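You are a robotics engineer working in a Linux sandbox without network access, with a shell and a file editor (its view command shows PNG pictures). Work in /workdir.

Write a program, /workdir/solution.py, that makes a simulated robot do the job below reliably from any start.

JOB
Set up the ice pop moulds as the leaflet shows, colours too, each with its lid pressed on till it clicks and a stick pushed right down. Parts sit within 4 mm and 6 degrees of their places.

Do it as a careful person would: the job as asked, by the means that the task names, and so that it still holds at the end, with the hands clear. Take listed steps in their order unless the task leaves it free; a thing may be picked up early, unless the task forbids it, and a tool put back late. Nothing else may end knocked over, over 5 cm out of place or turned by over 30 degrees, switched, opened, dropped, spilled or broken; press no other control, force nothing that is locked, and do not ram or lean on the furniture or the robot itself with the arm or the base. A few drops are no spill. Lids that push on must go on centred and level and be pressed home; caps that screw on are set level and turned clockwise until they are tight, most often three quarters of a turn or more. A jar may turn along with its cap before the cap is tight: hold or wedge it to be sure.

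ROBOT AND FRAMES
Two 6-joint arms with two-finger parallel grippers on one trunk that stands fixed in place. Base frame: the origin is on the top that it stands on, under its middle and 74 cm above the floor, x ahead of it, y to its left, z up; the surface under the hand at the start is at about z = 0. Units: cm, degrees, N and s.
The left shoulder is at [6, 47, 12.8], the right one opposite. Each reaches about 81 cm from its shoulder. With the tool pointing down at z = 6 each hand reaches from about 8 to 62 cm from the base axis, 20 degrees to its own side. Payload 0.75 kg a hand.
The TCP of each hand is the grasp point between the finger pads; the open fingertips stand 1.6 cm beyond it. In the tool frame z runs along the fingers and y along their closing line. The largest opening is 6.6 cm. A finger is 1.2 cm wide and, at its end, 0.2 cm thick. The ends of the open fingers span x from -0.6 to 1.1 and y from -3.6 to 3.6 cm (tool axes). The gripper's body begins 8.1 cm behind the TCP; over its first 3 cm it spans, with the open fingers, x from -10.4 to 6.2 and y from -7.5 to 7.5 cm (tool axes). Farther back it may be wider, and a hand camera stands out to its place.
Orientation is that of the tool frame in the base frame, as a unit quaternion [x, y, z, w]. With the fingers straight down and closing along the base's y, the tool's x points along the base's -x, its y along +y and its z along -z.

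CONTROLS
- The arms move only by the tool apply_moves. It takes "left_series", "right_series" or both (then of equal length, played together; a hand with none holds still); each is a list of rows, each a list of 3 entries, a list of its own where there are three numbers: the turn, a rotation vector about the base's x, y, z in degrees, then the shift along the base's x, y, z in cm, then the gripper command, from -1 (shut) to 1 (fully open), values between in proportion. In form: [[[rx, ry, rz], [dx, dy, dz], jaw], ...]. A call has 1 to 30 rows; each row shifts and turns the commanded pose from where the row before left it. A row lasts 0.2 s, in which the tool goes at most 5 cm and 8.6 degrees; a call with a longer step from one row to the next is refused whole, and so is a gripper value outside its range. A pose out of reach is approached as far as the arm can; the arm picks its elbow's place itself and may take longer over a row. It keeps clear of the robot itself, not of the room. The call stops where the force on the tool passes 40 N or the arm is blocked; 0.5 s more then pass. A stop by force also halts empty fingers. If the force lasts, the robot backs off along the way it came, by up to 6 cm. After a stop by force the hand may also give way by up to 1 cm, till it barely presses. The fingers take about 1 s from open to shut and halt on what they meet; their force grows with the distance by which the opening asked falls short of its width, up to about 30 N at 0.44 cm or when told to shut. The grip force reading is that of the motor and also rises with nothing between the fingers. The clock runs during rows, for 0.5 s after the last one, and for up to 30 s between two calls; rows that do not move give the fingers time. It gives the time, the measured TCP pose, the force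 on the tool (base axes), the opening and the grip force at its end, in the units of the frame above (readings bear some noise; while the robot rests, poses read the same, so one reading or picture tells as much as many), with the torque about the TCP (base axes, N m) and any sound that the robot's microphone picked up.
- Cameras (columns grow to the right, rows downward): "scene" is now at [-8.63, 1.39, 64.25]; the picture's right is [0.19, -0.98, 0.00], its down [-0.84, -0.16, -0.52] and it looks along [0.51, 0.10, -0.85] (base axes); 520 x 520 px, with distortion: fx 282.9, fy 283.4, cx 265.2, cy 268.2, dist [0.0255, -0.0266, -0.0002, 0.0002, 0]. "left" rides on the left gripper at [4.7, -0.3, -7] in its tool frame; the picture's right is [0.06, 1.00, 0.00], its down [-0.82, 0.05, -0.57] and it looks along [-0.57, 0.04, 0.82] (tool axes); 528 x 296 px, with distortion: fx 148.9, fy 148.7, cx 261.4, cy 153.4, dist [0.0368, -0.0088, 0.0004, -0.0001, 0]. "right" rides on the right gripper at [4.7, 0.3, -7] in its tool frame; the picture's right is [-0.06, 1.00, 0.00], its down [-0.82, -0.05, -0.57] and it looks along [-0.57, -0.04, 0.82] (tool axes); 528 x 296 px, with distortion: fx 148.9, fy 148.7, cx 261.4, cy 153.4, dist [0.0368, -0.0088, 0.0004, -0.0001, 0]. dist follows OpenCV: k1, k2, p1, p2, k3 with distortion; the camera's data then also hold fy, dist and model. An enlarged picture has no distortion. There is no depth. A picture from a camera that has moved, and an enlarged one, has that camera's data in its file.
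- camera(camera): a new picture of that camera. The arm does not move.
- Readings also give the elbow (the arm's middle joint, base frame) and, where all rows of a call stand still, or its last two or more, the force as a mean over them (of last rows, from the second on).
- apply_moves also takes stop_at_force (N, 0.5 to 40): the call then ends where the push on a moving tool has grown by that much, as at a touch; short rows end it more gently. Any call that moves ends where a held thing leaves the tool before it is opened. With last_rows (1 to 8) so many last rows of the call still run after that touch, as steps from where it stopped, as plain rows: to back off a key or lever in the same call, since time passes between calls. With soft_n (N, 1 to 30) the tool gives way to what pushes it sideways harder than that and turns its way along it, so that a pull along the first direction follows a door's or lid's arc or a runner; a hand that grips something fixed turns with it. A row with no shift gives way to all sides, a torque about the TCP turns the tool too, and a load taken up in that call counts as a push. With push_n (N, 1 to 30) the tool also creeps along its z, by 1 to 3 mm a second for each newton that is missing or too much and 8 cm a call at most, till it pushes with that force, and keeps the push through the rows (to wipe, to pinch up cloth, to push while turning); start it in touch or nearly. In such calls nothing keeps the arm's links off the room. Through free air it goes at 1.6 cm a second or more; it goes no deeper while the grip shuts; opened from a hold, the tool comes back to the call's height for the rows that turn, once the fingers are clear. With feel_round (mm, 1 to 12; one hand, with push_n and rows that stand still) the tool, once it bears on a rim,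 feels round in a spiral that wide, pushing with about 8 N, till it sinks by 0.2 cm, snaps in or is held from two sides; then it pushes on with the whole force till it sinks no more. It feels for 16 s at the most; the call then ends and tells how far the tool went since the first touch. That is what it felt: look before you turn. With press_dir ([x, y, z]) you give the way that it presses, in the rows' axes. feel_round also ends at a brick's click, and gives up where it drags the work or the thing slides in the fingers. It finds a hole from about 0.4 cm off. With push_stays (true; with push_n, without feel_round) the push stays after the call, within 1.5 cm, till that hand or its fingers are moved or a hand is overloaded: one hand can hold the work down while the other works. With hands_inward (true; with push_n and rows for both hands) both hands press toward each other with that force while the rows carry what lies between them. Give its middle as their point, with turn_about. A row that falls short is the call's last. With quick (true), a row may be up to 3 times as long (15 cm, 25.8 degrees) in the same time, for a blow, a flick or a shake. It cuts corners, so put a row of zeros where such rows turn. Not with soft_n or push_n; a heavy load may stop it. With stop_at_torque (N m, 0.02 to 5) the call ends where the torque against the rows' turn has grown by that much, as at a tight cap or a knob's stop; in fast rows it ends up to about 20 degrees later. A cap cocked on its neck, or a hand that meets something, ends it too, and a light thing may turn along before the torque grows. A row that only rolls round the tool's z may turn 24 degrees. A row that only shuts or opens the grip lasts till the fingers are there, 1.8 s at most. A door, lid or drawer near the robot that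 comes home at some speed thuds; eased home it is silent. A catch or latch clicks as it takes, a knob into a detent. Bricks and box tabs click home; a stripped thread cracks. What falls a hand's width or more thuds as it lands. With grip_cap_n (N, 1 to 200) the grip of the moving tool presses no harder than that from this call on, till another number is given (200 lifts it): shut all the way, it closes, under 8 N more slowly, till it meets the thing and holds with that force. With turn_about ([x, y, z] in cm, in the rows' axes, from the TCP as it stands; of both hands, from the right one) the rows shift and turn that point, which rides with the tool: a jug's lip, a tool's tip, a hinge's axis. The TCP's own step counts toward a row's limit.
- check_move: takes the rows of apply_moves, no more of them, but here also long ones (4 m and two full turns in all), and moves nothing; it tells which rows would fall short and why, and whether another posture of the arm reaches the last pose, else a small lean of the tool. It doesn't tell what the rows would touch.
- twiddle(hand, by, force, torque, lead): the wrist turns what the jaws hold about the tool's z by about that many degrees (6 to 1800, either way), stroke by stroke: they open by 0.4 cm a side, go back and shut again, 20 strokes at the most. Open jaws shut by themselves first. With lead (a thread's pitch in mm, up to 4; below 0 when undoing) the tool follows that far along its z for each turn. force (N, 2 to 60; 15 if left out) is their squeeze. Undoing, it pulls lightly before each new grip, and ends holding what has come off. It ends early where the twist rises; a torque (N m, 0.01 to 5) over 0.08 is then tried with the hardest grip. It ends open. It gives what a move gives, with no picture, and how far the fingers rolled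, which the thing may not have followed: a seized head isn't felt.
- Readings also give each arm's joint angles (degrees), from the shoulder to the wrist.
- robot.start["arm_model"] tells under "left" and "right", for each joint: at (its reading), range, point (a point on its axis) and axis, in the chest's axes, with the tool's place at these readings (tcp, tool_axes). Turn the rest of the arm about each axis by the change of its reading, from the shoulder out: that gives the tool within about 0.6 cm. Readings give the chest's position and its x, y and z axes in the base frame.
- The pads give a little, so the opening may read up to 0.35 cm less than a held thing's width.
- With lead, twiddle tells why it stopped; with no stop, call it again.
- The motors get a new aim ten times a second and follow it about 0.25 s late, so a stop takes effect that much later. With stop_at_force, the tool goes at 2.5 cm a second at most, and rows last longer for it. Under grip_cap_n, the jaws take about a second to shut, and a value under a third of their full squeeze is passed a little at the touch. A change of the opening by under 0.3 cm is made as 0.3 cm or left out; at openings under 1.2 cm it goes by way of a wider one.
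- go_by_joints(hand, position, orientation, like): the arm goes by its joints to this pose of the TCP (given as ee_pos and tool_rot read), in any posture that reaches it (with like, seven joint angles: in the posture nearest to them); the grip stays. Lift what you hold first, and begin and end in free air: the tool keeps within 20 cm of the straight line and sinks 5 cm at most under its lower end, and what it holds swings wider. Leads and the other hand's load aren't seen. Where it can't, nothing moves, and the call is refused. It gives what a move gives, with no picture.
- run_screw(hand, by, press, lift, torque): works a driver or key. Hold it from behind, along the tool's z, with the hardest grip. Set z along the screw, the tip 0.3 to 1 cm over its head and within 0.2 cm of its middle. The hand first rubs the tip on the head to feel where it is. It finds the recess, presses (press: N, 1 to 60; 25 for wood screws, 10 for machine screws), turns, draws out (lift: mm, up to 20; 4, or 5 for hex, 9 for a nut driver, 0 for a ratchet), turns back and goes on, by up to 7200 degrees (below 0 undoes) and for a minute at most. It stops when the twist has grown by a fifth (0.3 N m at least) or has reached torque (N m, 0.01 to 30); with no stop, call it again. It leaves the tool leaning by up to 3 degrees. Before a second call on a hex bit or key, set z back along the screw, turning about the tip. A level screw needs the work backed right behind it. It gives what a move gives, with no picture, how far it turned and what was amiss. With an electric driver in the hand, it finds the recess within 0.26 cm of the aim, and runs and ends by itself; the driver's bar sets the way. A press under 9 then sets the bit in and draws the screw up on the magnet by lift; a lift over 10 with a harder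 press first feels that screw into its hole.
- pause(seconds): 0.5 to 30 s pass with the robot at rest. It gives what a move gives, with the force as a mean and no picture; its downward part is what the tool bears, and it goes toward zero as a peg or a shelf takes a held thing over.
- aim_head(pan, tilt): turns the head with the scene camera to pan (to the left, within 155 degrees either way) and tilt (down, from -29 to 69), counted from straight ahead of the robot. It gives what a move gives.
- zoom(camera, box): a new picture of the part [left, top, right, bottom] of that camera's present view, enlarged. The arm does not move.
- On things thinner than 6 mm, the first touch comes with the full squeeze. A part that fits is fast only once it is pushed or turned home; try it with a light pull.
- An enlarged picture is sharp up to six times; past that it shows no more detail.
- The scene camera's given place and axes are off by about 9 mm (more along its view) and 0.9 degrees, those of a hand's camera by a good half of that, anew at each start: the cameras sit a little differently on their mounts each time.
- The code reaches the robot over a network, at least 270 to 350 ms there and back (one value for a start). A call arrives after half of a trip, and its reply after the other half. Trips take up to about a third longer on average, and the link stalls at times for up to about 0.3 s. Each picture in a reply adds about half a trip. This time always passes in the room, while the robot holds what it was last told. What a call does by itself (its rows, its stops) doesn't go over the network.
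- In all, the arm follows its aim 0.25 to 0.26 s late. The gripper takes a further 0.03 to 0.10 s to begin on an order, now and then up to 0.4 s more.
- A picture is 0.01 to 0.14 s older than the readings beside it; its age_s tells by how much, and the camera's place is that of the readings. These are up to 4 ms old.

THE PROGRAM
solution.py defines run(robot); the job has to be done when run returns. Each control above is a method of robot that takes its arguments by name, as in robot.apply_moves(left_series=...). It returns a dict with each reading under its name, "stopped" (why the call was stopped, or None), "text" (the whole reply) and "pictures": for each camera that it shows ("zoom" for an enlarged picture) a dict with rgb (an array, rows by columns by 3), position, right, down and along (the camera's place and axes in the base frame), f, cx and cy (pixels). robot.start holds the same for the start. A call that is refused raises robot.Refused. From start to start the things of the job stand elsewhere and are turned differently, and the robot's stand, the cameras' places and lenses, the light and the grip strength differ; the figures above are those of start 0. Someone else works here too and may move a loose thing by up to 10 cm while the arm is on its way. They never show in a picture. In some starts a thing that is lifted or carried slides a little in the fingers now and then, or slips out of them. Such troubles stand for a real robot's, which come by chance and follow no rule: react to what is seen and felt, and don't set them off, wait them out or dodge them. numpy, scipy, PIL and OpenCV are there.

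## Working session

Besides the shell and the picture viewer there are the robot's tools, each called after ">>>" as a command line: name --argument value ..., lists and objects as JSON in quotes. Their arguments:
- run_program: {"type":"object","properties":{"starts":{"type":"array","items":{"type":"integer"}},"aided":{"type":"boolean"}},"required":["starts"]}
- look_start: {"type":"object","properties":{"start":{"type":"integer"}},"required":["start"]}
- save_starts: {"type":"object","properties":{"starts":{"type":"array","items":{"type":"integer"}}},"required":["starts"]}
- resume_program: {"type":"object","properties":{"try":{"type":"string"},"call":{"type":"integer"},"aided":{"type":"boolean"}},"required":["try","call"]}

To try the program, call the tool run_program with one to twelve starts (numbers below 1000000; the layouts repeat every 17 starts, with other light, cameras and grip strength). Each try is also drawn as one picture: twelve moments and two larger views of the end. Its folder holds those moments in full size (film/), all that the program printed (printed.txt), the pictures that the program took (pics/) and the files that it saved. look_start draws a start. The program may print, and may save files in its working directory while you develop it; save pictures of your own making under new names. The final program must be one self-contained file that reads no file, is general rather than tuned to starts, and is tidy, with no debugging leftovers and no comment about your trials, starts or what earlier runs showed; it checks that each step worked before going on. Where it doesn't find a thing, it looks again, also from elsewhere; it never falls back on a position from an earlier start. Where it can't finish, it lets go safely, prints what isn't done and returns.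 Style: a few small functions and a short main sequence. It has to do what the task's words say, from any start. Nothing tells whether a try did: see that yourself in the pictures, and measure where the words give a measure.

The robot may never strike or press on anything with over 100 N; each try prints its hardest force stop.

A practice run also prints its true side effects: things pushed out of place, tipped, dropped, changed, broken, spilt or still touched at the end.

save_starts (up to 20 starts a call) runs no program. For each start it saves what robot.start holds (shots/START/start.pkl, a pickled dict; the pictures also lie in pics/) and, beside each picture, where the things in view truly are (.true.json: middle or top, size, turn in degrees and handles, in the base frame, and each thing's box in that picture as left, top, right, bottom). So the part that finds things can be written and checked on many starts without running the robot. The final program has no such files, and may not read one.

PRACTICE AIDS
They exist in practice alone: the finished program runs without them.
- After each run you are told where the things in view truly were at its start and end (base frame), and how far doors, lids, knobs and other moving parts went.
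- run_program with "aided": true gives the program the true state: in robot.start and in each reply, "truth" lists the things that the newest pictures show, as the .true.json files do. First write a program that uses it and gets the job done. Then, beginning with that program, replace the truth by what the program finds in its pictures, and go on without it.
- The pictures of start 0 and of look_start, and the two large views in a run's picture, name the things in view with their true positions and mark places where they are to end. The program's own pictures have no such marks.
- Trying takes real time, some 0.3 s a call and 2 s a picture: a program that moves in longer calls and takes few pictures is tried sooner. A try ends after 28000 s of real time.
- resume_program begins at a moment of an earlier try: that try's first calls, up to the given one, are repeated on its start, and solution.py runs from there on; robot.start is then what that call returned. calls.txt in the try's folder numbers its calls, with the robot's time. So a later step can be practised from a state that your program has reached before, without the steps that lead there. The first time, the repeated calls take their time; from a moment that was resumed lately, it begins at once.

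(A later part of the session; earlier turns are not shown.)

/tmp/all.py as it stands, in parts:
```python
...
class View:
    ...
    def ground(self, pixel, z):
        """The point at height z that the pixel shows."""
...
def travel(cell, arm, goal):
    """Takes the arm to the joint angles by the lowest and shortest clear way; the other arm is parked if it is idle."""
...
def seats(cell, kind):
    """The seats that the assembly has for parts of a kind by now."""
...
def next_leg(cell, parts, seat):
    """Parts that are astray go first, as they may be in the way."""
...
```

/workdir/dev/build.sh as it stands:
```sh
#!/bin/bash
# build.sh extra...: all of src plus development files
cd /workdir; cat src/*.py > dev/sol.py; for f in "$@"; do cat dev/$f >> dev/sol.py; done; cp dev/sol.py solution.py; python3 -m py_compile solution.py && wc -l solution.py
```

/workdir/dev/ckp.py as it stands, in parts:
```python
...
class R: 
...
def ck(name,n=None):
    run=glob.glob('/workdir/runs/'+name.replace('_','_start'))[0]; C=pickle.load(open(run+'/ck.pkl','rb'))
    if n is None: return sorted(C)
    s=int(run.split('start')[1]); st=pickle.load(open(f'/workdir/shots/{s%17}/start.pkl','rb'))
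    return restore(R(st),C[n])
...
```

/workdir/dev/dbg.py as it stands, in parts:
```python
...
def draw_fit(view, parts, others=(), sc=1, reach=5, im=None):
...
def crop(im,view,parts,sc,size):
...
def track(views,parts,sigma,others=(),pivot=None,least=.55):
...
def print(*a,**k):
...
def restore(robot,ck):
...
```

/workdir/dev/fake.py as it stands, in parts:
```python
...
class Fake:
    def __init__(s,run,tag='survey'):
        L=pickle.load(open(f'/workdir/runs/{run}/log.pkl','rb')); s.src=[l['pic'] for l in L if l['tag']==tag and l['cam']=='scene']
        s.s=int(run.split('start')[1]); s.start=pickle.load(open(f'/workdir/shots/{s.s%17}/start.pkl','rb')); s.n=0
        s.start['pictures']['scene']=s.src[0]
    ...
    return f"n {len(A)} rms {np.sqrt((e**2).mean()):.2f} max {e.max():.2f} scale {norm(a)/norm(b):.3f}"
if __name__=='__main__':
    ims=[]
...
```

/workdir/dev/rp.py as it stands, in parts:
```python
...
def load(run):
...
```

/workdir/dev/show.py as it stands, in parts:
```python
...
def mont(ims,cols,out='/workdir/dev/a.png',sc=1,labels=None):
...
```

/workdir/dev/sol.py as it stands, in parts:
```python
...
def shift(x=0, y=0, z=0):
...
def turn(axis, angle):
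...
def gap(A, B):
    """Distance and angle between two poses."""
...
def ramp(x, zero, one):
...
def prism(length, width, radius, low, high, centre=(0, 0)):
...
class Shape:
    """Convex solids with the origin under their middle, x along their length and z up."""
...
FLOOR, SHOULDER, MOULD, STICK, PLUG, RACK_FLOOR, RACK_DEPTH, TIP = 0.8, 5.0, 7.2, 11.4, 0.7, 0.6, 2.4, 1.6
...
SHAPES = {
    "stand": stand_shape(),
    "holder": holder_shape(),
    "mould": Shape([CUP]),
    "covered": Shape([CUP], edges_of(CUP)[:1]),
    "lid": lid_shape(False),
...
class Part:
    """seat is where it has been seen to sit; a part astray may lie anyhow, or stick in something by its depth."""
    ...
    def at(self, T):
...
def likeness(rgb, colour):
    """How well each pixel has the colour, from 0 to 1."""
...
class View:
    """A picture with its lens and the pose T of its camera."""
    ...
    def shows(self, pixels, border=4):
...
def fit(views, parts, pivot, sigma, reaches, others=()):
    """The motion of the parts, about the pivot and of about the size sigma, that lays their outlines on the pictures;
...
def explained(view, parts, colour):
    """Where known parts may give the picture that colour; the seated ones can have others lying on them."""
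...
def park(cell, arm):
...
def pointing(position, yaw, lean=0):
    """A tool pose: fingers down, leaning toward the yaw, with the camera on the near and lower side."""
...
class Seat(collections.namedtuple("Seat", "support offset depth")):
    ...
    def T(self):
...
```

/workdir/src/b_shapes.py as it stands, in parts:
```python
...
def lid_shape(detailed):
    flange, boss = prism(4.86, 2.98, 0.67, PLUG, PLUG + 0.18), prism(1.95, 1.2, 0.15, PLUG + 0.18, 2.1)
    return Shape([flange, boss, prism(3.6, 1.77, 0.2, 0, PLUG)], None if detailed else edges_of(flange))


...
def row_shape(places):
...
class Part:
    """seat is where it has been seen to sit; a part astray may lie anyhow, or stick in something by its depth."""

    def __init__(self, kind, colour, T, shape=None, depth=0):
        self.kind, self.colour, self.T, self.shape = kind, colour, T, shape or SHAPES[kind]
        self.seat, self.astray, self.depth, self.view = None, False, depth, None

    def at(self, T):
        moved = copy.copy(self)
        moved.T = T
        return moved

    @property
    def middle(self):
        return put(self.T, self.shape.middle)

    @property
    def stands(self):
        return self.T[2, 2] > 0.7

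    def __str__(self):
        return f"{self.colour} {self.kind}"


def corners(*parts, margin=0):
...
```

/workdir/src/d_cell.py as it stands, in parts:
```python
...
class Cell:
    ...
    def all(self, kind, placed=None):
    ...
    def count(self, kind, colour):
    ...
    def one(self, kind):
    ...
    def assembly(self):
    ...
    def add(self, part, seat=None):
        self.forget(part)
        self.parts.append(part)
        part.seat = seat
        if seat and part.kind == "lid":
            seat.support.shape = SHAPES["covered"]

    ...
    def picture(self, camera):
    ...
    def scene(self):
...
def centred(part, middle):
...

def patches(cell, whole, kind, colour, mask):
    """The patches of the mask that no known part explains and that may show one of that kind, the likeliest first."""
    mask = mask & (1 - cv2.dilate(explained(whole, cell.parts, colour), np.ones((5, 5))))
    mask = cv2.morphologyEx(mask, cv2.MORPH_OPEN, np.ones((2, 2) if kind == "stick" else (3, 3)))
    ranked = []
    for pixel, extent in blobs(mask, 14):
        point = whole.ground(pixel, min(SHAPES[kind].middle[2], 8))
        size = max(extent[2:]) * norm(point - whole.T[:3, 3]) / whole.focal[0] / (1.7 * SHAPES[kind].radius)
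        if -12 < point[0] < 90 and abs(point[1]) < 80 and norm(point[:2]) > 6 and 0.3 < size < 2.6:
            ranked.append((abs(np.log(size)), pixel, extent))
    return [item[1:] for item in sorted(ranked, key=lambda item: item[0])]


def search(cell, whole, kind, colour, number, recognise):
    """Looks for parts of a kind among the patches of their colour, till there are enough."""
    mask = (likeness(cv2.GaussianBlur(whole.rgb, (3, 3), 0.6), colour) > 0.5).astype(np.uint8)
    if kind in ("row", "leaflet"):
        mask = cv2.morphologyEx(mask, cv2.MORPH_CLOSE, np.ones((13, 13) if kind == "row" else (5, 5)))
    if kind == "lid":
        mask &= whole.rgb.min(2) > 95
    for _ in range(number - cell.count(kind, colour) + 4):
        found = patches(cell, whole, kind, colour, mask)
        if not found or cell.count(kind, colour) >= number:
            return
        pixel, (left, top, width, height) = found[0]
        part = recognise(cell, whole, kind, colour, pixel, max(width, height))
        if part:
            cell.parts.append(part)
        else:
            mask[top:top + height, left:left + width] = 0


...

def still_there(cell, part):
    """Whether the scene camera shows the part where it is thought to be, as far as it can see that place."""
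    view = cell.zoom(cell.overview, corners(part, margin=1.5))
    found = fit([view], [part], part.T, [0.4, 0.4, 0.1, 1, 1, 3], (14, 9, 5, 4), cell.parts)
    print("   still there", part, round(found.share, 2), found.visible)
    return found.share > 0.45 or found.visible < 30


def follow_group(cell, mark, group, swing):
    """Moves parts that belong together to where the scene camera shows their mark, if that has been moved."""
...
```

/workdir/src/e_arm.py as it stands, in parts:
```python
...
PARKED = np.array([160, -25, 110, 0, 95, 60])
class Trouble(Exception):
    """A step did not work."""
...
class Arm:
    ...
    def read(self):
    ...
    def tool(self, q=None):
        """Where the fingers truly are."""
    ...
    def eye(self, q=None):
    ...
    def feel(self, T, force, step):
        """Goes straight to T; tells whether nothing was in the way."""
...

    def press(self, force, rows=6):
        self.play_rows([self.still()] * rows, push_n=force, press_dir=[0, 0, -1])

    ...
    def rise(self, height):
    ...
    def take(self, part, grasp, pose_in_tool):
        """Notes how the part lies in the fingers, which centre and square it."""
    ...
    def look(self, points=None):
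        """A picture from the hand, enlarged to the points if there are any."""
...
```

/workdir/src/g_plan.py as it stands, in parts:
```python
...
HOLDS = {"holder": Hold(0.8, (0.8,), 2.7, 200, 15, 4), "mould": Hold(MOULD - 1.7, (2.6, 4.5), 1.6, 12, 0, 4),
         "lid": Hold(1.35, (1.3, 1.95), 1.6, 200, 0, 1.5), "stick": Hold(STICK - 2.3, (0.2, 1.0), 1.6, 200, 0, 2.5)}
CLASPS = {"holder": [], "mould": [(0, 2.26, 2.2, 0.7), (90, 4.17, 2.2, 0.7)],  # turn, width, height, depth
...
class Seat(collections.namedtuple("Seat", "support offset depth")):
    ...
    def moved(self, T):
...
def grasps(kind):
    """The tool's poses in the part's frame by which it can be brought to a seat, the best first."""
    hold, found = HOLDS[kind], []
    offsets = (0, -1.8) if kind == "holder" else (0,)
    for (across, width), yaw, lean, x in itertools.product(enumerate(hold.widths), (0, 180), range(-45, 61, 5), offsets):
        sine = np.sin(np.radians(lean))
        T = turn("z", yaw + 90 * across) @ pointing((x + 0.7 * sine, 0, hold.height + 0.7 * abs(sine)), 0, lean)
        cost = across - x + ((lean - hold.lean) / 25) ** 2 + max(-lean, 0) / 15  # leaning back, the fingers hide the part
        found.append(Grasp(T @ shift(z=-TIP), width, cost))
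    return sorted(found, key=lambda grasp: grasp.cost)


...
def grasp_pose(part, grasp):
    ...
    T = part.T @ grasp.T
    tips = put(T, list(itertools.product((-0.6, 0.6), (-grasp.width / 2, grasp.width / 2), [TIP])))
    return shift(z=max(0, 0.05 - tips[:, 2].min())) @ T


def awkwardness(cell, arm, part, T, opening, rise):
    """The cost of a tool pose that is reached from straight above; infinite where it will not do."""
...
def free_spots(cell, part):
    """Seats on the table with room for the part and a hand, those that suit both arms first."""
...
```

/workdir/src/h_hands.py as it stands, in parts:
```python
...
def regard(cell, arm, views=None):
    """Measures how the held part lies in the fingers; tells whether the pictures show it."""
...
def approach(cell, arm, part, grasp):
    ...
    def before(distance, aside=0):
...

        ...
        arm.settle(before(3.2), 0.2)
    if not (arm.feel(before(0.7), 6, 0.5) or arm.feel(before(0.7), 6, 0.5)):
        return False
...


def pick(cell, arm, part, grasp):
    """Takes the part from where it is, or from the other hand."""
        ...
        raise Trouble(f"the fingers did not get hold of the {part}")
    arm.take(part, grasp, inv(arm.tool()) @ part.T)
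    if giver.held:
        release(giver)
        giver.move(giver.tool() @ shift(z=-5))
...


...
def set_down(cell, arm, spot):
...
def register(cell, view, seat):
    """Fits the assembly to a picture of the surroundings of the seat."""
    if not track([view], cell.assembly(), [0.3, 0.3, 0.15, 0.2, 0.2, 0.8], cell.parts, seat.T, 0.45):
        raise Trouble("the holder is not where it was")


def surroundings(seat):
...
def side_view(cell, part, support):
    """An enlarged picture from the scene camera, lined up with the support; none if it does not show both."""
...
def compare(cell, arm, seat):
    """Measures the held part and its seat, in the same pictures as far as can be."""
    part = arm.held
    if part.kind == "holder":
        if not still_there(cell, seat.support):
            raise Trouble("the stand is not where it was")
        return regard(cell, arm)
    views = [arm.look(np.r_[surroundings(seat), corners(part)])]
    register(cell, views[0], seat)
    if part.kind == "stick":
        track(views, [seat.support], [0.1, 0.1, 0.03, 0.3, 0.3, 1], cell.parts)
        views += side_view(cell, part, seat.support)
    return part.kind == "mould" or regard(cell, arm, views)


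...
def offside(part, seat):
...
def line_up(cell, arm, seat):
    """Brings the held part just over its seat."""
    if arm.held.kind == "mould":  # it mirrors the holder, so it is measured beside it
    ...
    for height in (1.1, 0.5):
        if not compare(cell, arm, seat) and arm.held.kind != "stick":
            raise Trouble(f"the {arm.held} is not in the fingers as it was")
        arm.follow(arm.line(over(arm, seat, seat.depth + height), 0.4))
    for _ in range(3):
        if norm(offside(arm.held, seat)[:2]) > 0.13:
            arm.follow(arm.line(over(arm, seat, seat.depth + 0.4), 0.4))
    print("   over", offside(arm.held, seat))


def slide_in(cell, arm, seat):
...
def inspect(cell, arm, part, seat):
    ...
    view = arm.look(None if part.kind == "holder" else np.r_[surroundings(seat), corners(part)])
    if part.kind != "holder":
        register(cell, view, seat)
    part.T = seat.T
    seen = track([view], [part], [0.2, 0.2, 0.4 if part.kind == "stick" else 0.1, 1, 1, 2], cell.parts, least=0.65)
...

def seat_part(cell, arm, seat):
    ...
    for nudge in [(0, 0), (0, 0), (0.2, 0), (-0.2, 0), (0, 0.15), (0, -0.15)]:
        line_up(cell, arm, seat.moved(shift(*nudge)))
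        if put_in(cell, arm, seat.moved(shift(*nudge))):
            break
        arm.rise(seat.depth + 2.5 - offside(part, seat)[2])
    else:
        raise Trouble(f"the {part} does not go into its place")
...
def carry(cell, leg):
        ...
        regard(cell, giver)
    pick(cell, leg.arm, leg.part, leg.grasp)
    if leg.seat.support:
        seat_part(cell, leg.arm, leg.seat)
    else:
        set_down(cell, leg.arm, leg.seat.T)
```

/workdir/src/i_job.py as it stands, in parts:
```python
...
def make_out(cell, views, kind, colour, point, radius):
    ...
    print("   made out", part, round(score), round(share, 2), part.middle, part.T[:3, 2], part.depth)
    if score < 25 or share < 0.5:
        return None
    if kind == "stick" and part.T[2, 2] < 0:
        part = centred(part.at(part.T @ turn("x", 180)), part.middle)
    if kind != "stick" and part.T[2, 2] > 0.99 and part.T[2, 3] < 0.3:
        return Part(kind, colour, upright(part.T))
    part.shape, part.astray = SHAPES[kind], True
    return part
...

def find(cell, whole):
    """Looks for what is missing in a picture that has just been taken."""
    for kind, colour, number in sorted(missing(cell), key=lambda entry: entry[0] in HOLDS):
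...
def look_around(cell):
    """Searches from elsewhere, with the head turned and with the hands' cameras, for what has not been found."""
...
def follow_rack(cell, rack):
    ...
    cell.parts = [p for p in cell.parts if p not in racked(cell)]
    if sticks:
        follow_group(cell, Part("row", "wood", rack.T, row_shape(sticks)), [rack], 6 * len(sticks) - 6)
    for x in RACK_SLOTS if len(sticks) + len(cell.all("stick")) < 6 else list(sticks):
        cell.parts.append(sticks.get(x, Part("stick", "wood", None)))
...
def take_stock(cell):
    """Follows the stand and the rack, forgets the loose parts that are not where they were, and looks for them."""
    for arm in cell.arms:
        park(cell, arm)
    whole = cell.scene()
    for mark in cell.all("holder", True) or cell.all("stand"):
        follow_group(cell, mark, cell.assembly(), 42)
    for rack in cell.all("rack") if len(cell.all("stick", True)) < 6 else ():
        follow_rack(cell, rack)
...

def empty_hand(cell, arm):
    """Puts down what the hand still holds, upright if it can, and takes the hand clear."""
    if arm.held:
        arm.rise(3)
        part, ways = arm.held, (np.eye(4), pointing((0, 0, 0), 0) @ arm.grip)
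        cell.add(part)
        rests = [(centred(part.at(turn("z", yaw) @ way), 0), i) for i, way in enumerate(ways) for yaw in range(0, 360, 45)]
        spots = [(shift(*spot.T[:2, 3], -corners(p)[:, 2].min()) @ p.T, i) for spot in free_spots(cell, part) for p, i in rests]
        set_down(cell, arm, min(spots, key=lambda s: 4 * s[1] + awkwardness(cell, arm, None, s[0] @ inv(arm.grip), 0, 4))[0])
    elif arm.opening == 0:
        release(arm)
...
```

```bash
cd /workdir/dev; cat > t4.py <<'E'
from ckp import *
def scenes(name):
    run=glob.glob('/workdir/runs/'+name.replace('_','_start'))[0]; L=pickle.load(open(run+'/log.pkl','rb'))
    return [l for l in L if l['cam']=='scene' and l['box'] is None]
def view_of(name,l):
    C=ck(name); cell=ck(name,max([k for k in C if k<=l['n']] or [C[0]])); v=View(l['pic'],cell.gains['scene'],'scene'); v.T=v.T@cell.scene_error; return cell,v
if __name__=='__main__':
    out=[]
    for name in ('024_244','024_247','024_303'):
        S=scenes(name); print(name,[l['n'] for l in S]); pickle.dump(S[-1],open(f'/tmp/sc_{name}.pkl','wb'))
        cell,v=view_of(name,S[-1]); rgb=cv2.GaussianBlur(v.rgb,(3,3),.6)
        like=likeness(rgb,'wood')
        g=np.log(rgb[...,1]+8); top=g-cv2.morphologyEx(g,cv2.MORPH_OPEN,cv2.getStructuringElement(cv2.MORPH_ELLIPSE,(11,11)))
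        out.append(np.hstack([np.clip(v.rgb,0,255)[120:440],np.dstack([like]*3)[120:440]*255,np.dstack([np.clip(top*2,0,1)]*3)[120:440]*255]))
    cv2.imwrite('a.png',np.vstack(out).astype(np.uint8)[:,:,::-1])
E
python3 t4.py
```

```text
024_244 [4, 66, 88, 90, 92, 94, 276, 388, 603, 694, 802, 906, 918, 927, 929, 931, 1006, 1087]
024_247 [3, 472, 509, 539, 541, 570, 632, 669, 700, 702, 731, 806, 842, 871, 873, 901, 988, 1035, 1110, 1210, 1260, 1299, 1366, 1374, 1382, 1390, 1398]
024_303 [3, 432, 599, 604, 609, 614, 619, 624, 629, 634, 639]
```

View /workdir/dev/a.png

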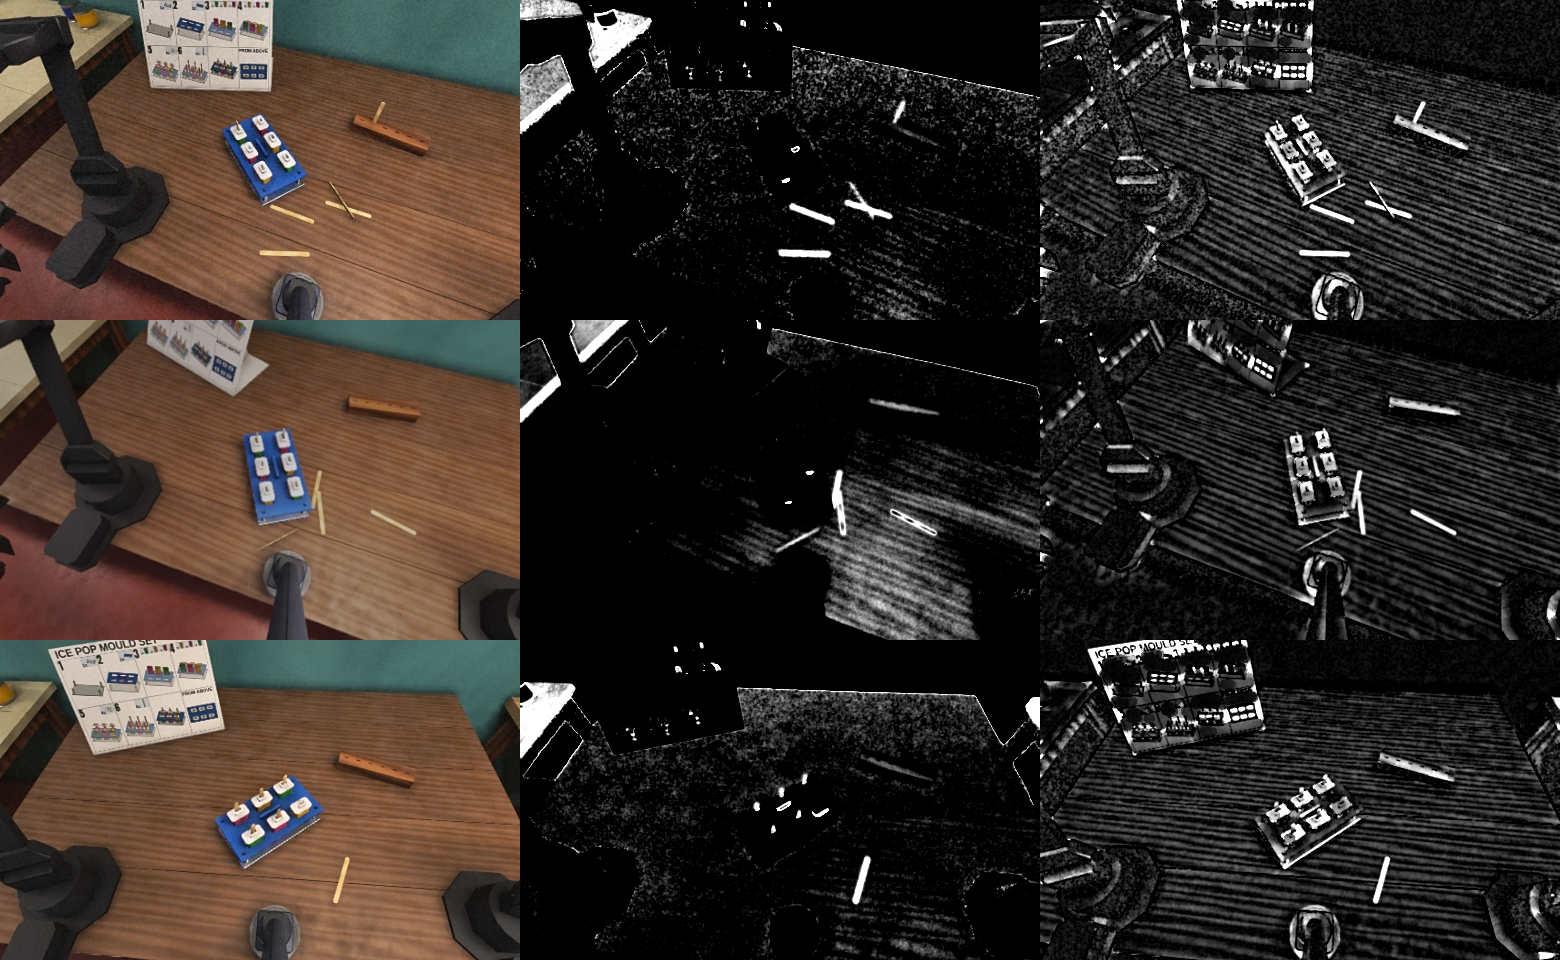

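```bash
cd /workdir/dev; cat > md.py <<'E'
from ckp import *
def made(name):
    run=glob.glob('/workdir/runs/'+name.replace('_','_start'))[0]; L={l['n']:l for l in pickle.load(open(run+'/log.pkl','rb'))}; s=int(run.split('start')[1]); st=pickle.load(open(f'/workdir/shots/{s%17}/start.pkl','rb')); out=[]
    for m in pickle.load(open(run+'/made.pkl','rb')):
        views=[]
        for n,T,g in m['views']:
            v=View(L[n]['pic'],g); v.T=T; v.truth=L[n]['truth']; views.append(v)
        out.append(dict(m,views=views,cell=restore(R(st),m['ck'])))
    return out
E
cat > t5.py <<'E'
from md import *
ms=[m for n in ('024_244','024_301','024_304') for m in made(n) if m['kind']=='lid']
def shape(l,w,r,top):
    s=Shape([prism(4.86, 2.98, 0.67, PLUG, PLUG + 0.18), prism(l,w,r, PLUG + 0.18, top), prism(3.6, 1.77, 0.2, 0, PLUG)]); SHAPES['fallen lid']=s; return s
def score(*a):
    s=shape(*a); t=0;k=0
    for m in ms:
        p=Part('lid','white',m['found'],s); p=p.at(fit(m['views'],[p],p.T,[.3,.3,.3,2,2,2],(9,5,4),m['cell'].parts).motion@p.T)
        for v in m['views']:
            f=fit([v],[p],p.T,[.1]*3+[.7]*3,(4,3),m['cell'].parts); t+=f.count;k+=f.visible
    return round(t/k,3)
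for l in (1.95,2.1,2.2,2.3): print(l,[score(l,w,.15,2.1) for w in (1.2,1.3,1.4,1.5)])
print([score(2.2,1.35,r,2.1) for r in (.05,.15,.3,.45)],[score(2.2,1.35,.15,t) for t in (1.9,2,2.1,2.2,2.3)])
s=shape(2.2,1.35,.15,2.1); ims=[]
for m in ms[:2]:
    p=Part('lid','white',m['found'],s); p=p.at(fit(m['views'],[p],p.T,[.3,.3,.3,2,2,2],(9,5,4),m['cell'].parts).motion@p.T)
    for v in m['views']:
        q=p.at(fit([v],[p],p.T,[.1]*3+[.7]*3,(4,3)).motion@p.T); ims.append(crop(draw_fit(v,[q],[],4),v,[q],4,420))
mont(ims,3)
E
python3 t5.py
```

```text
1.95 [np.float64(0.734), np.float64(0.738), np.float64(0.727), np.float64(0.71)]
2.1 [np.float64(0.735), np.float64(0.74), np.float64(0.727), np.float64(0.704)]
2.2 [np.float64(0.729), np.float64(0.734), np.float64(0.713), np.float64(0.69)]
2.3 [np.float64(0.718), np.float64(0.718), np.float64(0.697), np.float64(0.673)]
[np.float64(0.716), np.float64(0.726), np.float64(0.742), np.float64(0.766)] [np.float64(0.73), np.float64(0.726), np.float64(0.726), np.float64(0.716), np.float64(0.717)]
```

View /workdir/dev/a.png

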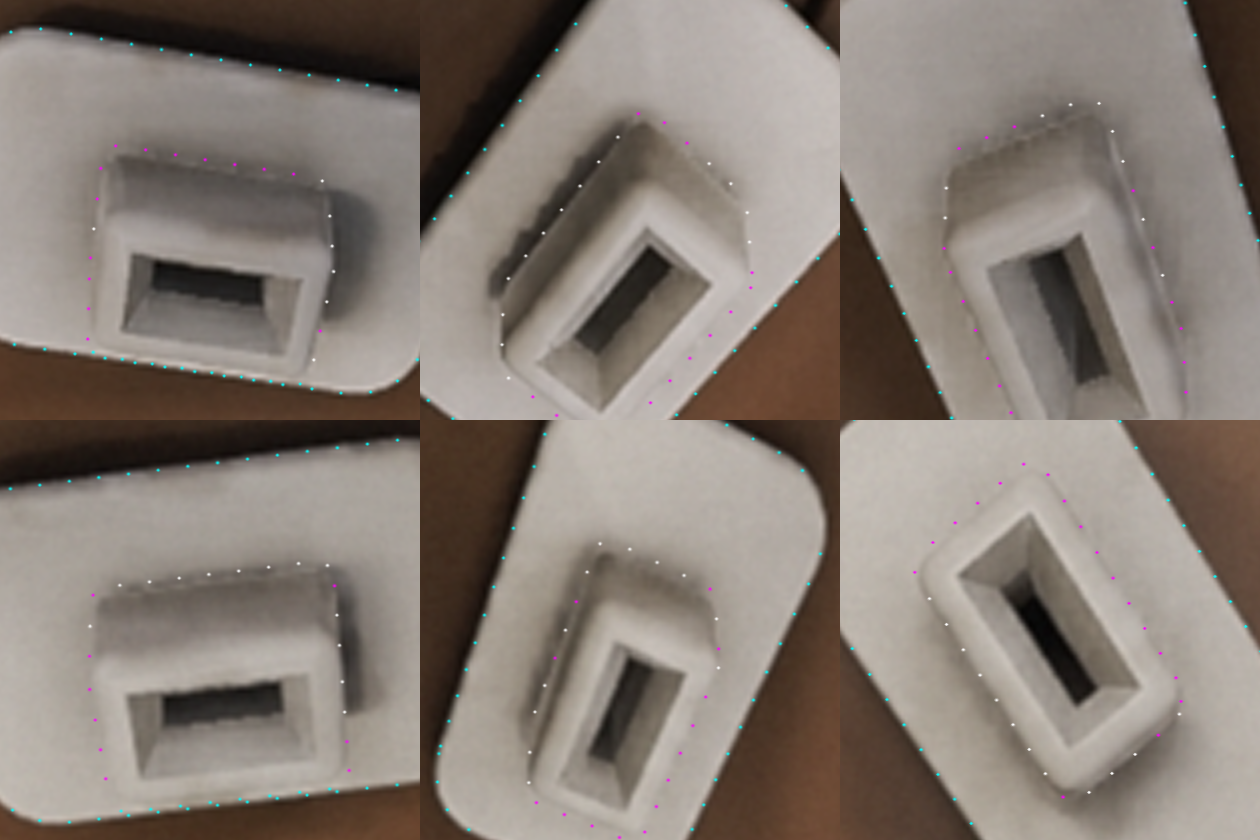

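```bash
cd /workdir; cp -r src bak/src_024; grep -h "^plan" runs/023_*/dbg.txt runs/022_*/dbg.txt runs/024_start30*/dbg.txt | awk '{k=$3" "$6" "$7; c[k]++} END{for(k in c) print k,c[k]}' | sort -k1,1 -k2,2n -k3,3n | tr '\n' ';'
python3 - <<'E'
import re
def sub(f,a,b,n=1):
    s=open('/workdir/src/'+f).read(); assert s.count(a)>=1,(f,a); open('/workdir/src/'+f,'w').write(s.replace(a,b) if n==0 else s.replace(a,b,n))
sub('b_shapes.py','prism(1.95, 1.2, 0.15, PLUG + 0.18, 2.1)','prism(2.15, 1.3, 0.3, PLUG + 0.18, 2.1)')
sub('b_shapes.py','''    """seat is where it has been seen to sit; a part astray may lie anyhow, or stick in something by its depth."""''',
 '''    """seat is where it has been seen to sit, and home where it was taken from the table.
    A part astray may lie anyhow; depth is how far it has to be lifted to come free."""''')
sub('b_shapes.py','self.seat, self.astray, self.depth, self.view = None, False, depth, None','self.seat, self.home, self.astray, self.depth, self.view = None, None, False, depth, None')
sub('g_plan.py','(1.3, 1.95)','(1.3, 2.2)')
sub('g_plan.py','0.05 - tips','0.1 - tips')
sub('g_plan.py','''    offsets = (0, -1.8) if kind == "holder" else (0,)
    for (across, width), yaw, lean, x in itertools.product(enumerate(hold.widths), (0, 180), range(-45, 61, 5), offsets):''',
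'''    offsets = (0, -1.8) if kind == "holder" else (0,)
    leans = range(-45, 41 if kind == "stick" else 61, 5)  # beyond these the hand's camera misses the seat
    for (across, width), yaw, lean, x in itertools.product(enumerate(hold.widths), (0, 180), leans, offsets):''')
sub('d_cell.py','''        part.seat = seat
''','''        part.seat, part.depth = seat, seat.depth if seat else 0
''')
sub('d_cell.py','''def still_there(cell, part):''','''def still_there(cell, part, least=0.45):''')
sub('d_cell.py','found.share > 0.45 or','found.share > least or')
sub('d_cell.py','''def patches(cell, whole, kind, colour, mask):
    """The patches of the mask that no known part explains and that may show one of that kind, the likeliest first."""
    mask = mask & (1 - cv2.dilate(explained(whole, cell.parts, colour), np.ones((5, 5))))
''','''def evidence(whole, kind, colour):
    """How much each pixel looks like a part of that kind, from 0 to 1."""
    rgb = cv2.GaussianBlur(whole.rgb, (3, 3), 0.6)
    like = likeness(rgb, colour)
    if kind in ("row", "leaflet"):
        return cv2.morphologyEx(like, cv2.MORPH_CLOSE, np.ones((13, 13) if kind == "row" else (5, 5)))
    if kind == "stick":  # thin, and lighter than the table's grain
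        like = np.sqrt(like) * ramp(cv2.morphologyEx(np.log(rgb[..., 1] + 8), cv2.MORPH_TOPHAT, np.ones((11, 11))), 0, 0.4)
    return like * (whole.rgb.min(2) > 95) if kind == "lid" else like


def patches(cell, whole, kind, colour, like):
    """The patches that no known part explains and that may show one of that kind, the likeliest first."""
    mask = (like > 0.5) & (1 - cv2.dilate(explained(whole, cell.parts, colour), np.ones((5, 5))))
''')
sub('d_cell.py','''            ranked.append((abs(np.log(size)), pixel, extent))''','''            left, top, width, height = extent
            ranked.append((abs(np.log(size)) - 3 * like[top:top + height, left:left + width].max(), pixel, extent))''')
sub('d_cell.py','''    mask = (likeness(cv2.GaussianBlur(whole.rgb, (3, 3), 0.6), colour) > 0.5).astype(np.uint8)
    if kind in ("row", "leaflet"):
        mask = cv2.morphologyEx(mask, cv2.MORPH_CLOSE, np.ones((13, 13) if kind == "row" else (5, 5)))
    if kind == "lid":
        mask &= whole.rgb.min(2) > 95
''','''    like = evidence(whole, kind, colour)
''')
sub('d_cell.py','found = patches(cell, whole, kind, colour, mask)','found = patches(cell, whole, kind, colour, like)')
sub('d_cell.py','mask[top:top + height, left:left + width] = 0','like[top:top + height, left:left + width] = 0')
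sub('e_arm.py','''    def press(self, force, rows=6):''','''    def advance(self, T, force, step):
        """Like feel; but as friction also stops the arm, it goes on for as long as it gets nearer."""
        left = np.inf
        while not self.feel(T, force, step):
            left, before = gap(self.tool(), T)[0], left
            if left > before - 0.3:
                return False
        return True

    def press(self, force, rows=6):''')
sub('e_arm.py','''        for _ in range(3):
            distance, angle''','''        for _ in range(5):
            distance, angle''')
sub('h_hands.py','''    if not (arm.feel(before(0.7), 6, 0.5) or arm.feel(before(0.7), 6, 0.5)):''','''    if not arm.advance(before(0.7), 6, 0.5) and gap(arm.tool(), before(0))[0] > 1.1:''')
sub('h_hands.py','''    arm.take(part, grasp, inv(arm.tool()) @ part.T)
''','''    arm.take(part, grasp, inv(arm.tool()) @ part.T)
    part.home = None if giver.held or part.astray or part.kind == "stick" else part.T
''')
sub('h_hands.py','''    """Fits the assembly to a picture of the surroundings of the seat."""
    if not track([view], cell.assembly(), [0.3, 0.3, 0.15, 0.2, 0.2, 0.8], cell.parts, seat.T, 0.45):
        raise Trouble("the holder is not where it was")
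''','''    """Fits the assembly to a picture of the surroundings of the seat; tells whether that shows it."""
    return track([view], cell.assembly(), [0.3, 0.3, 0.15, 0.2, 0.2, 0.8], cell.parts, seat.T, 0.45)


def follow_assembly(cell):
    """Finds the stand again, and what is on it, with the arms out of the picture."""
    for arm in cell.arms:
        park(cell, arm)
    cell.scene()
    for mark in cell.all("holder", True) or cell.all("stand"):
        follow_group(cell, mark, cell.assembly(), 42)
''')
sub('h_hands.py','''    """Measures the held part and its seat, in the same pictures as far as can be."""
    part = arm.held
    if part.kind == "holder":
        if not still_there(cell, seat.support):
            raise Trouble("the stand is not where it was")
        return regard(cell, arm)
    views = [arm.look(np.r_[surroundings(seat), corners(part)])]
    register(cell, views[0], seat)
    if part.kind == "stick":
        track(views, [seat.support], [0.1, 0.1, 0.03, 0.3, 0.3, 1], cell.parts)
        views += side_view(cell, part, seat.support)
    return part.kind == "mould" or regard(cell, arm, views)
''','''    """Measures the held part and its seat, in the same pictures as far as can be; tells whether the seat shows."""
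    part = arm.held
    views = [arm.look(corners(part, margin=0.5) if part.kind == "holder" else np.r_[surroundings(seat), corners(part)])]
    if part.kind != "holder" and not register(cell, views[0], seat):
        return False
    if part.kind == "stick":
        track(views, [seat.support], [0.1, 0.1, 0.03, 0.3, 0.3, 1], cell.parts)
        regard(cell, arm, views + side_view(cell, part, seat.support))
    elif part.kind != "mould" and not regard(cell, arm, views):
        raise Trouble(f"the {part} is not in the fingers as it was")
    return True
''')
sub('h_hands.py','''    """Brings the held part just over its seat."""''','''    """Brings the held part just over its seat; tells whether the seat is there."""''')
sub('h_hands.py','''        if not compare(cell, arm, seat) and arm.held.kind != "stick":
            raise Trouble(f"the {arm.held} is not in the fingers as it was")
''','''        if not compare(cell, arm, seat):
            return False
''')
sub('h_hands.py','''    print("   over", offside(arm.held, seat))
''','''    print("   over", offside(arm.held, seat))
    return True
''')
sub('h_hands.py','''    if part.kind != "holder":
        register(cell, view, seat)
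    part.T = seat.T''','''    if part.kind != "holder" and not register(cell, view, seat):
        return False
    part.T = seat.T''')
sub('h_hands.py','''        line_up(cell, arm, seat.moved(shift(*nudge)))
        if put_in(cell, arm, seat.moved(shift(*nudge))):
            break
        arm.rise(seat.depth + 2.5 - offside(part, seat)[2])
''','''        found = line_up(cell, arm, seat.moved(shift(*nudge)))
        if found and put_in(cell, arm, seat.moved(shift(*nudge))):
            break
        arm.rise(seat.depth + 2.5 - offside(part, seat)[2])
        if not found or part.kind == "holder":
            follow_assembly(cell)
''')
sub('h_hands.py','''    pick(cell, leg.arm, leg.part, leg.grasp)
''','''    pick(cell, leg.arm, leg.part, leg.grasp)
    if leg.part.kind == "holder" and not still_there(cell, cell.one("stand")):
        follow_assembly(cell)
''')
sub('i_job.py','if score < 25 or share < 0.5:','if score < 40 or share < 0.6:')
sub('i_job.py','''        part = centred(part.at(part.T @ turn("x", 180)), part.middle)
''','''        part = centred(part.at(part.T @ turn("x", 180)), part.middle)
    if kind == "stick" and not part.stands:  # it rests on a face or on an edge
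        part.T = part.T @ turn("z", 45 - (np.degrees(np.arctan2(part.T[2, 0], part.T[2, 1])) + 45) % 90)
''')
sub('i_job.py','''    if sticks:
        follow_group(cell, Part("row", "wood", rack.T, row_shape(sticks)), [rack], 6 * len(sticks) - 6)
''','''    row = sticks and Part("row", "wood", rack.T, row_shape(sticks))
    if row and not still_there(cell, row, 0.7):
        follow_group(cell, row, [rack], 6 * len(sticks) - 6)
''')
sub('i_job.py','''    for arm in cell.arms:
        park(cell, arm)
    whole = cell.scene()
    for mark in cell.all("holder", True) or cell.all("stand"):
        follow_group(cell, mark, cell.assembly(), 42)
''','''    follow_assembly(cell)
''')
sub('i_job.py','''    find(cell, whole)
    look_around(cell)''','''    find(cell, cell.overview)
    look_around(cell)''')
sub('i_job.py','''def empty_hand(cell, arm):
    """Puts down what the hand still holds, upright if it can, and takes the hand clear."""
    if arm.held:
        arm.rise(3)
        part, ways = arm.held, (np.eye(4), pointing((0, 0, 0), 0) @ arm.grip)
        cell.add(part)
        rests = [(centred(part.at(turn("z", yaw) @ way), 0), i) for i, way in enumerate(ways) for yaw in range(0, 360, 45)]
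        spots = [(shift(*spot.T[:2, 3], -corners(p)[:, 2].min()) @ p.T, i) for spot in free_spots(cell, part) for p, i in rests]
        set_down(cell, arm, min(spots, key=lambda s: 4 * s[1] + awkwardness(cell, arm, None, s[0] @ inv(arm.grip), 0, 4))[0])
''','''def resting_place(cell, arm):
    """Where the held part is best put down: where it stood, else upright at a free spot, else lying there."""
    part = arm.held
    options = [] if part.home is None else [(0, part.home)]
    ways = [(4, np.eye(4))] * (part.kind != "stick") + [(8, turn("y", 90) if part.kind == "stick" else turn("y", 180) @ arm.grip)]
    for (cost, way), yaw, spot in itertools.product(ways, range(0, 360, 45), free_spots(cell, part)):
        laid = centred(part.at(turn("z", yaw) @ way), spot.T[:3, 3])
        options.append((cost, shift(z=-corners(laid)[:, 2].min()) @ laid.T))
    if not options:
        raise Trouble(f"there is no room to put the {part} down")
    return min(options, key=lambda option: option[0] + awkwardness(cell, arm, None, option[1] @ inv(arm.grip), 0, 4))[1]


def empty_hand(cell, arm):
    """Puts down what the hand still holds, and takes the hand clear."""
    if arm.held:
        arm.rise(3)
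        cell.add(arm.held)
        set_down(cell, arm, resting_place(cell, arm))
''')
E
cd dev; ./build.sh dbg.py e7.py; python3 - <<'E'
from ckp import *
c=ck('024_303',446); print(c.arms[0].tool(PARKED).round(2))
E
```

```text
holder 0.8 0.0 12;holder 0.8 0.04 1;holder 0.8 0.16 3;holder 0.8 0.36 1;holder 0.8 0.64 2;holder 0.8 1.0 1;holder 0.8 2.56 3;lid 1.3 0.0 49;lid 1.3 0.04 16;lid 1.3 0.16 22;lid 1.3 0.36 14;lid 1.3 0.37 1;lid 1.3 0.64 10;lid 1.3 1.0 9;lid 1.3 1.2 1;lid 1.3 1.36 2;lid 1.3 1.44 2;lid 1.95 1.56 1;lid 1.95 1.64 1;lid 1.95 2.0 2;lid 1.95 2.44 1;mould 2.6 0.0 76;mould 2.6 0.04 15;mould 2.6 0.16 19;mould 2.6 0.36 4;mould 2.6 0.37 1;mould 2.6 0.64 4;mould 2.6 1.0 1;mould 2.6 1.36 1;mould 4.5 1.0 7;mould 4.5 1.04 1;mould 4.5 1.36 1;mould 4.5 4.24 1;stick 0.2 0.0 31;stick 0.2 0.04 12;stick 0.2 0.16 15;stick 0.2 0.36 14;stick 0.2 0.64 10;stick 0.2 1.0 9;stick 0.2 1.44 12;stick 0.2 1.96 5;stick 0.2 2.56 4;stick 0.2 3.24 2;stick 0.2 3.44 3;stick 1.0 1.64 1;stick 1.0 2.0 1;stick 1.0 2.96 2;1831 solution.py
[[  0.16   0.99  -0.01 -15.86]
 [  0.99  -0.16   0.02  40.12]
 [  0.02  -0.01  -1.    25.24]
 [  0.     0.     0.     1.  ]]
```

```bash
cd /workdir; cat > dev/ed.py <<'E'
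def sub(f,a,b,n=1):
    import glob
    f=glob.glob('/workdir/src/'+f+'*.py')[0]; s=open(f).read(); assert s.count(a)>=1,(f,a); open(f,'w').write(s.replace(a,b) if n==0 else s.replace(a,b,n))
E
cd dev; python3 - <<'E'
from ed import sub
sub('g_','41 if kind','46 if kind')
sub('i_','''[(8, turn("y", 90) if part.kind == "stick" else turn("y", 180) @ arm.grip)]''','''[(8, turn("y", a) @ arm.grip) for a in (140, 180, 220)]''')
sub('i_','''        options.append((cost, shift(z=-corners(laid)[:, 2].min()) @ laid.T))''','''        height = -corners(laid)[:, 2].min()
        options.append((cost + height, shift(z=height) @ laid.T))''')
sub('f_','''def park(cell, arm):
    if not arm.parked:
        travel(cell, arm, PARKED)''','''def park(cell, arm):
    """Takes the arm out of the way; a load stays over the table."""
    if not arm.parked:
        travel(cell, arm, np.r_[10, PARKED[1:]] if arm.held else PARKED)''')
E
./build.sh dbg.py e7.py; cat ../src/*.py > /tmp/all.py; python3 lint.py /tmp/all.py; python3 fake.py 021_start3 021_start108 021_start112; cat > t6.py <<'E'
from t4 import *
for name in ('024_244','024_247','024_303'):
    l=pickle.load(open(f'/tmp/sc_{name}.pkl','rb')); cell,v=view_of(name,l); cell.parts=[p for p in cell.parts if not p.astray]
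    print(name,[(v.ground(p,0)[:2].round().tolist()) for p,e in patches(cell,v,'stick','wood',evidence(v,'stick','wood'))])
    for k,c in (('lid','white'),('mould','yellow'),('mould','pink'),('mould','green'),('holder','blue')): print('  ',k,c,[(v.ground(p,0)[:2].round().tolist()) for p,e in patches(cell,v,k,c,evidence(v,k,c))])
cell=ck('024_303',446); part=[p for p in cell.parts if p.astray][0]
part.T = part.T @ turn("z", 45 - (np.degrees(np.arctan2(part.T[2, 0], part.T[2, 1])) + 45) % 90); print(part.T[2])
leg=next_leg(cell,[part],seats(cell,'stick')[1]); print(leg.arm.name,leg.clasp.width,leg.clasp.cost)
E
python3 t6.py
```

```text
1833 solution.py
unused local length in prism
unused local width in prism
unused local radius in prism
unused local centre in prism
unused local x in stick_solid
unused local face in stick_solid
unused local least in blobs
unused local middles in blobs
unused local kind in all
unused local placed in all
unused local part in forget
unused local colour in resting
unused local middle in resting
unused local cell in missing
unused local M in misfits
unused local y in balls
unused local wrist in balls
unused local arm in clearance
unused local ignore in clearance
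unused local opening in clearance
unused local grid in load_clearance
unused local other in leeway
unused local places in leeway
unused local arm in locate_eye
unused local support in seats
unused local offsets in seats
unused local depth in seats
unused local seat in stopovers
unused local cell in slide_in
unused local cell in drop_on_pins
unused local x in close_views
unused local y in close_views
unused local middles in silhouettes
unused local whole in examine
unused local pixel in examine
unused local strength in read_leaflet
unused globals ['FLOOR', 'run']
long 295 121
long 360 123
long 367 123
long 531 123
long 614 121
long 834 122
long 957 122
long 985 127
long 1021 122
long 1029 132
long 1062 124
long 1087 121
long 1116 126
long 1125 123
long 1208 124
long 1374 121
long 1406 122
long 1409 140
long 1434 124
long 1473 123
long 1478 122
long 1479 136
long 1481 121
long 1521 123
long 1679 125
021_start3 n 16 rms 0.11 max 0.27 scale 1.001 {'holder': 1, 'leaflet': 1, 'stand': 1, 'mould': 6, 'lid': 6, 'rack': 1, 'stick': 6} [ 0.   -0.21 -0.3   0.54  0.03 -0.02] zooms 19 14.2
021_start108 n 15 rms 0.10 max 0.23 scale 1.001 {'holder': 1, 'leaflet': 1, 'stand': 1, 'mould': 5, 'lid': 6, 'rack': 1, 'stick': 6} [ 0.   -0.21 -0.38 -0.24  0.88 -0.38] zooms 18 11.8
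021_start112 n 16 rms 0.09 max 0.20 scale 1.001 {'holder': 1, 'leaflet': 1, 'stand': 1, 'mould': 6, 'lid': 6, 'rack': 1, 'stick': 6} [ 0.    0.14  0.19 -0.66 -0.29  0.21] zooms 17 12.0
024_244 [[18.0, 6.0], [24.0, -7.0], [8.0, 5.0], [28.0, -2.0], [52.0, -13.0]]
   lid white []
   mould yellow []
   mould pink []
   mould green []
   holder blue []
024_247 [[21.0, -22.0], [20.0, -3.0], [59.0, -18.0], [58.0, -7.0]]
   lid white [[21.0, -21.0], [22.0, -17.0], [15.0, -5.0]]
   mould yellow []
   mould pink []
   mould green []
   holder blue []
024_303 [[12.0, -15.0], [80.0, -83.0], [68.0, -78.0], [46.0, -27.0]]
   lid white []
   mould yellow []
   mould pink []
   mould green []
   holder blue []
[0.   1.   0.01 0.01]
left 1.0 0.00019994044349691542
```

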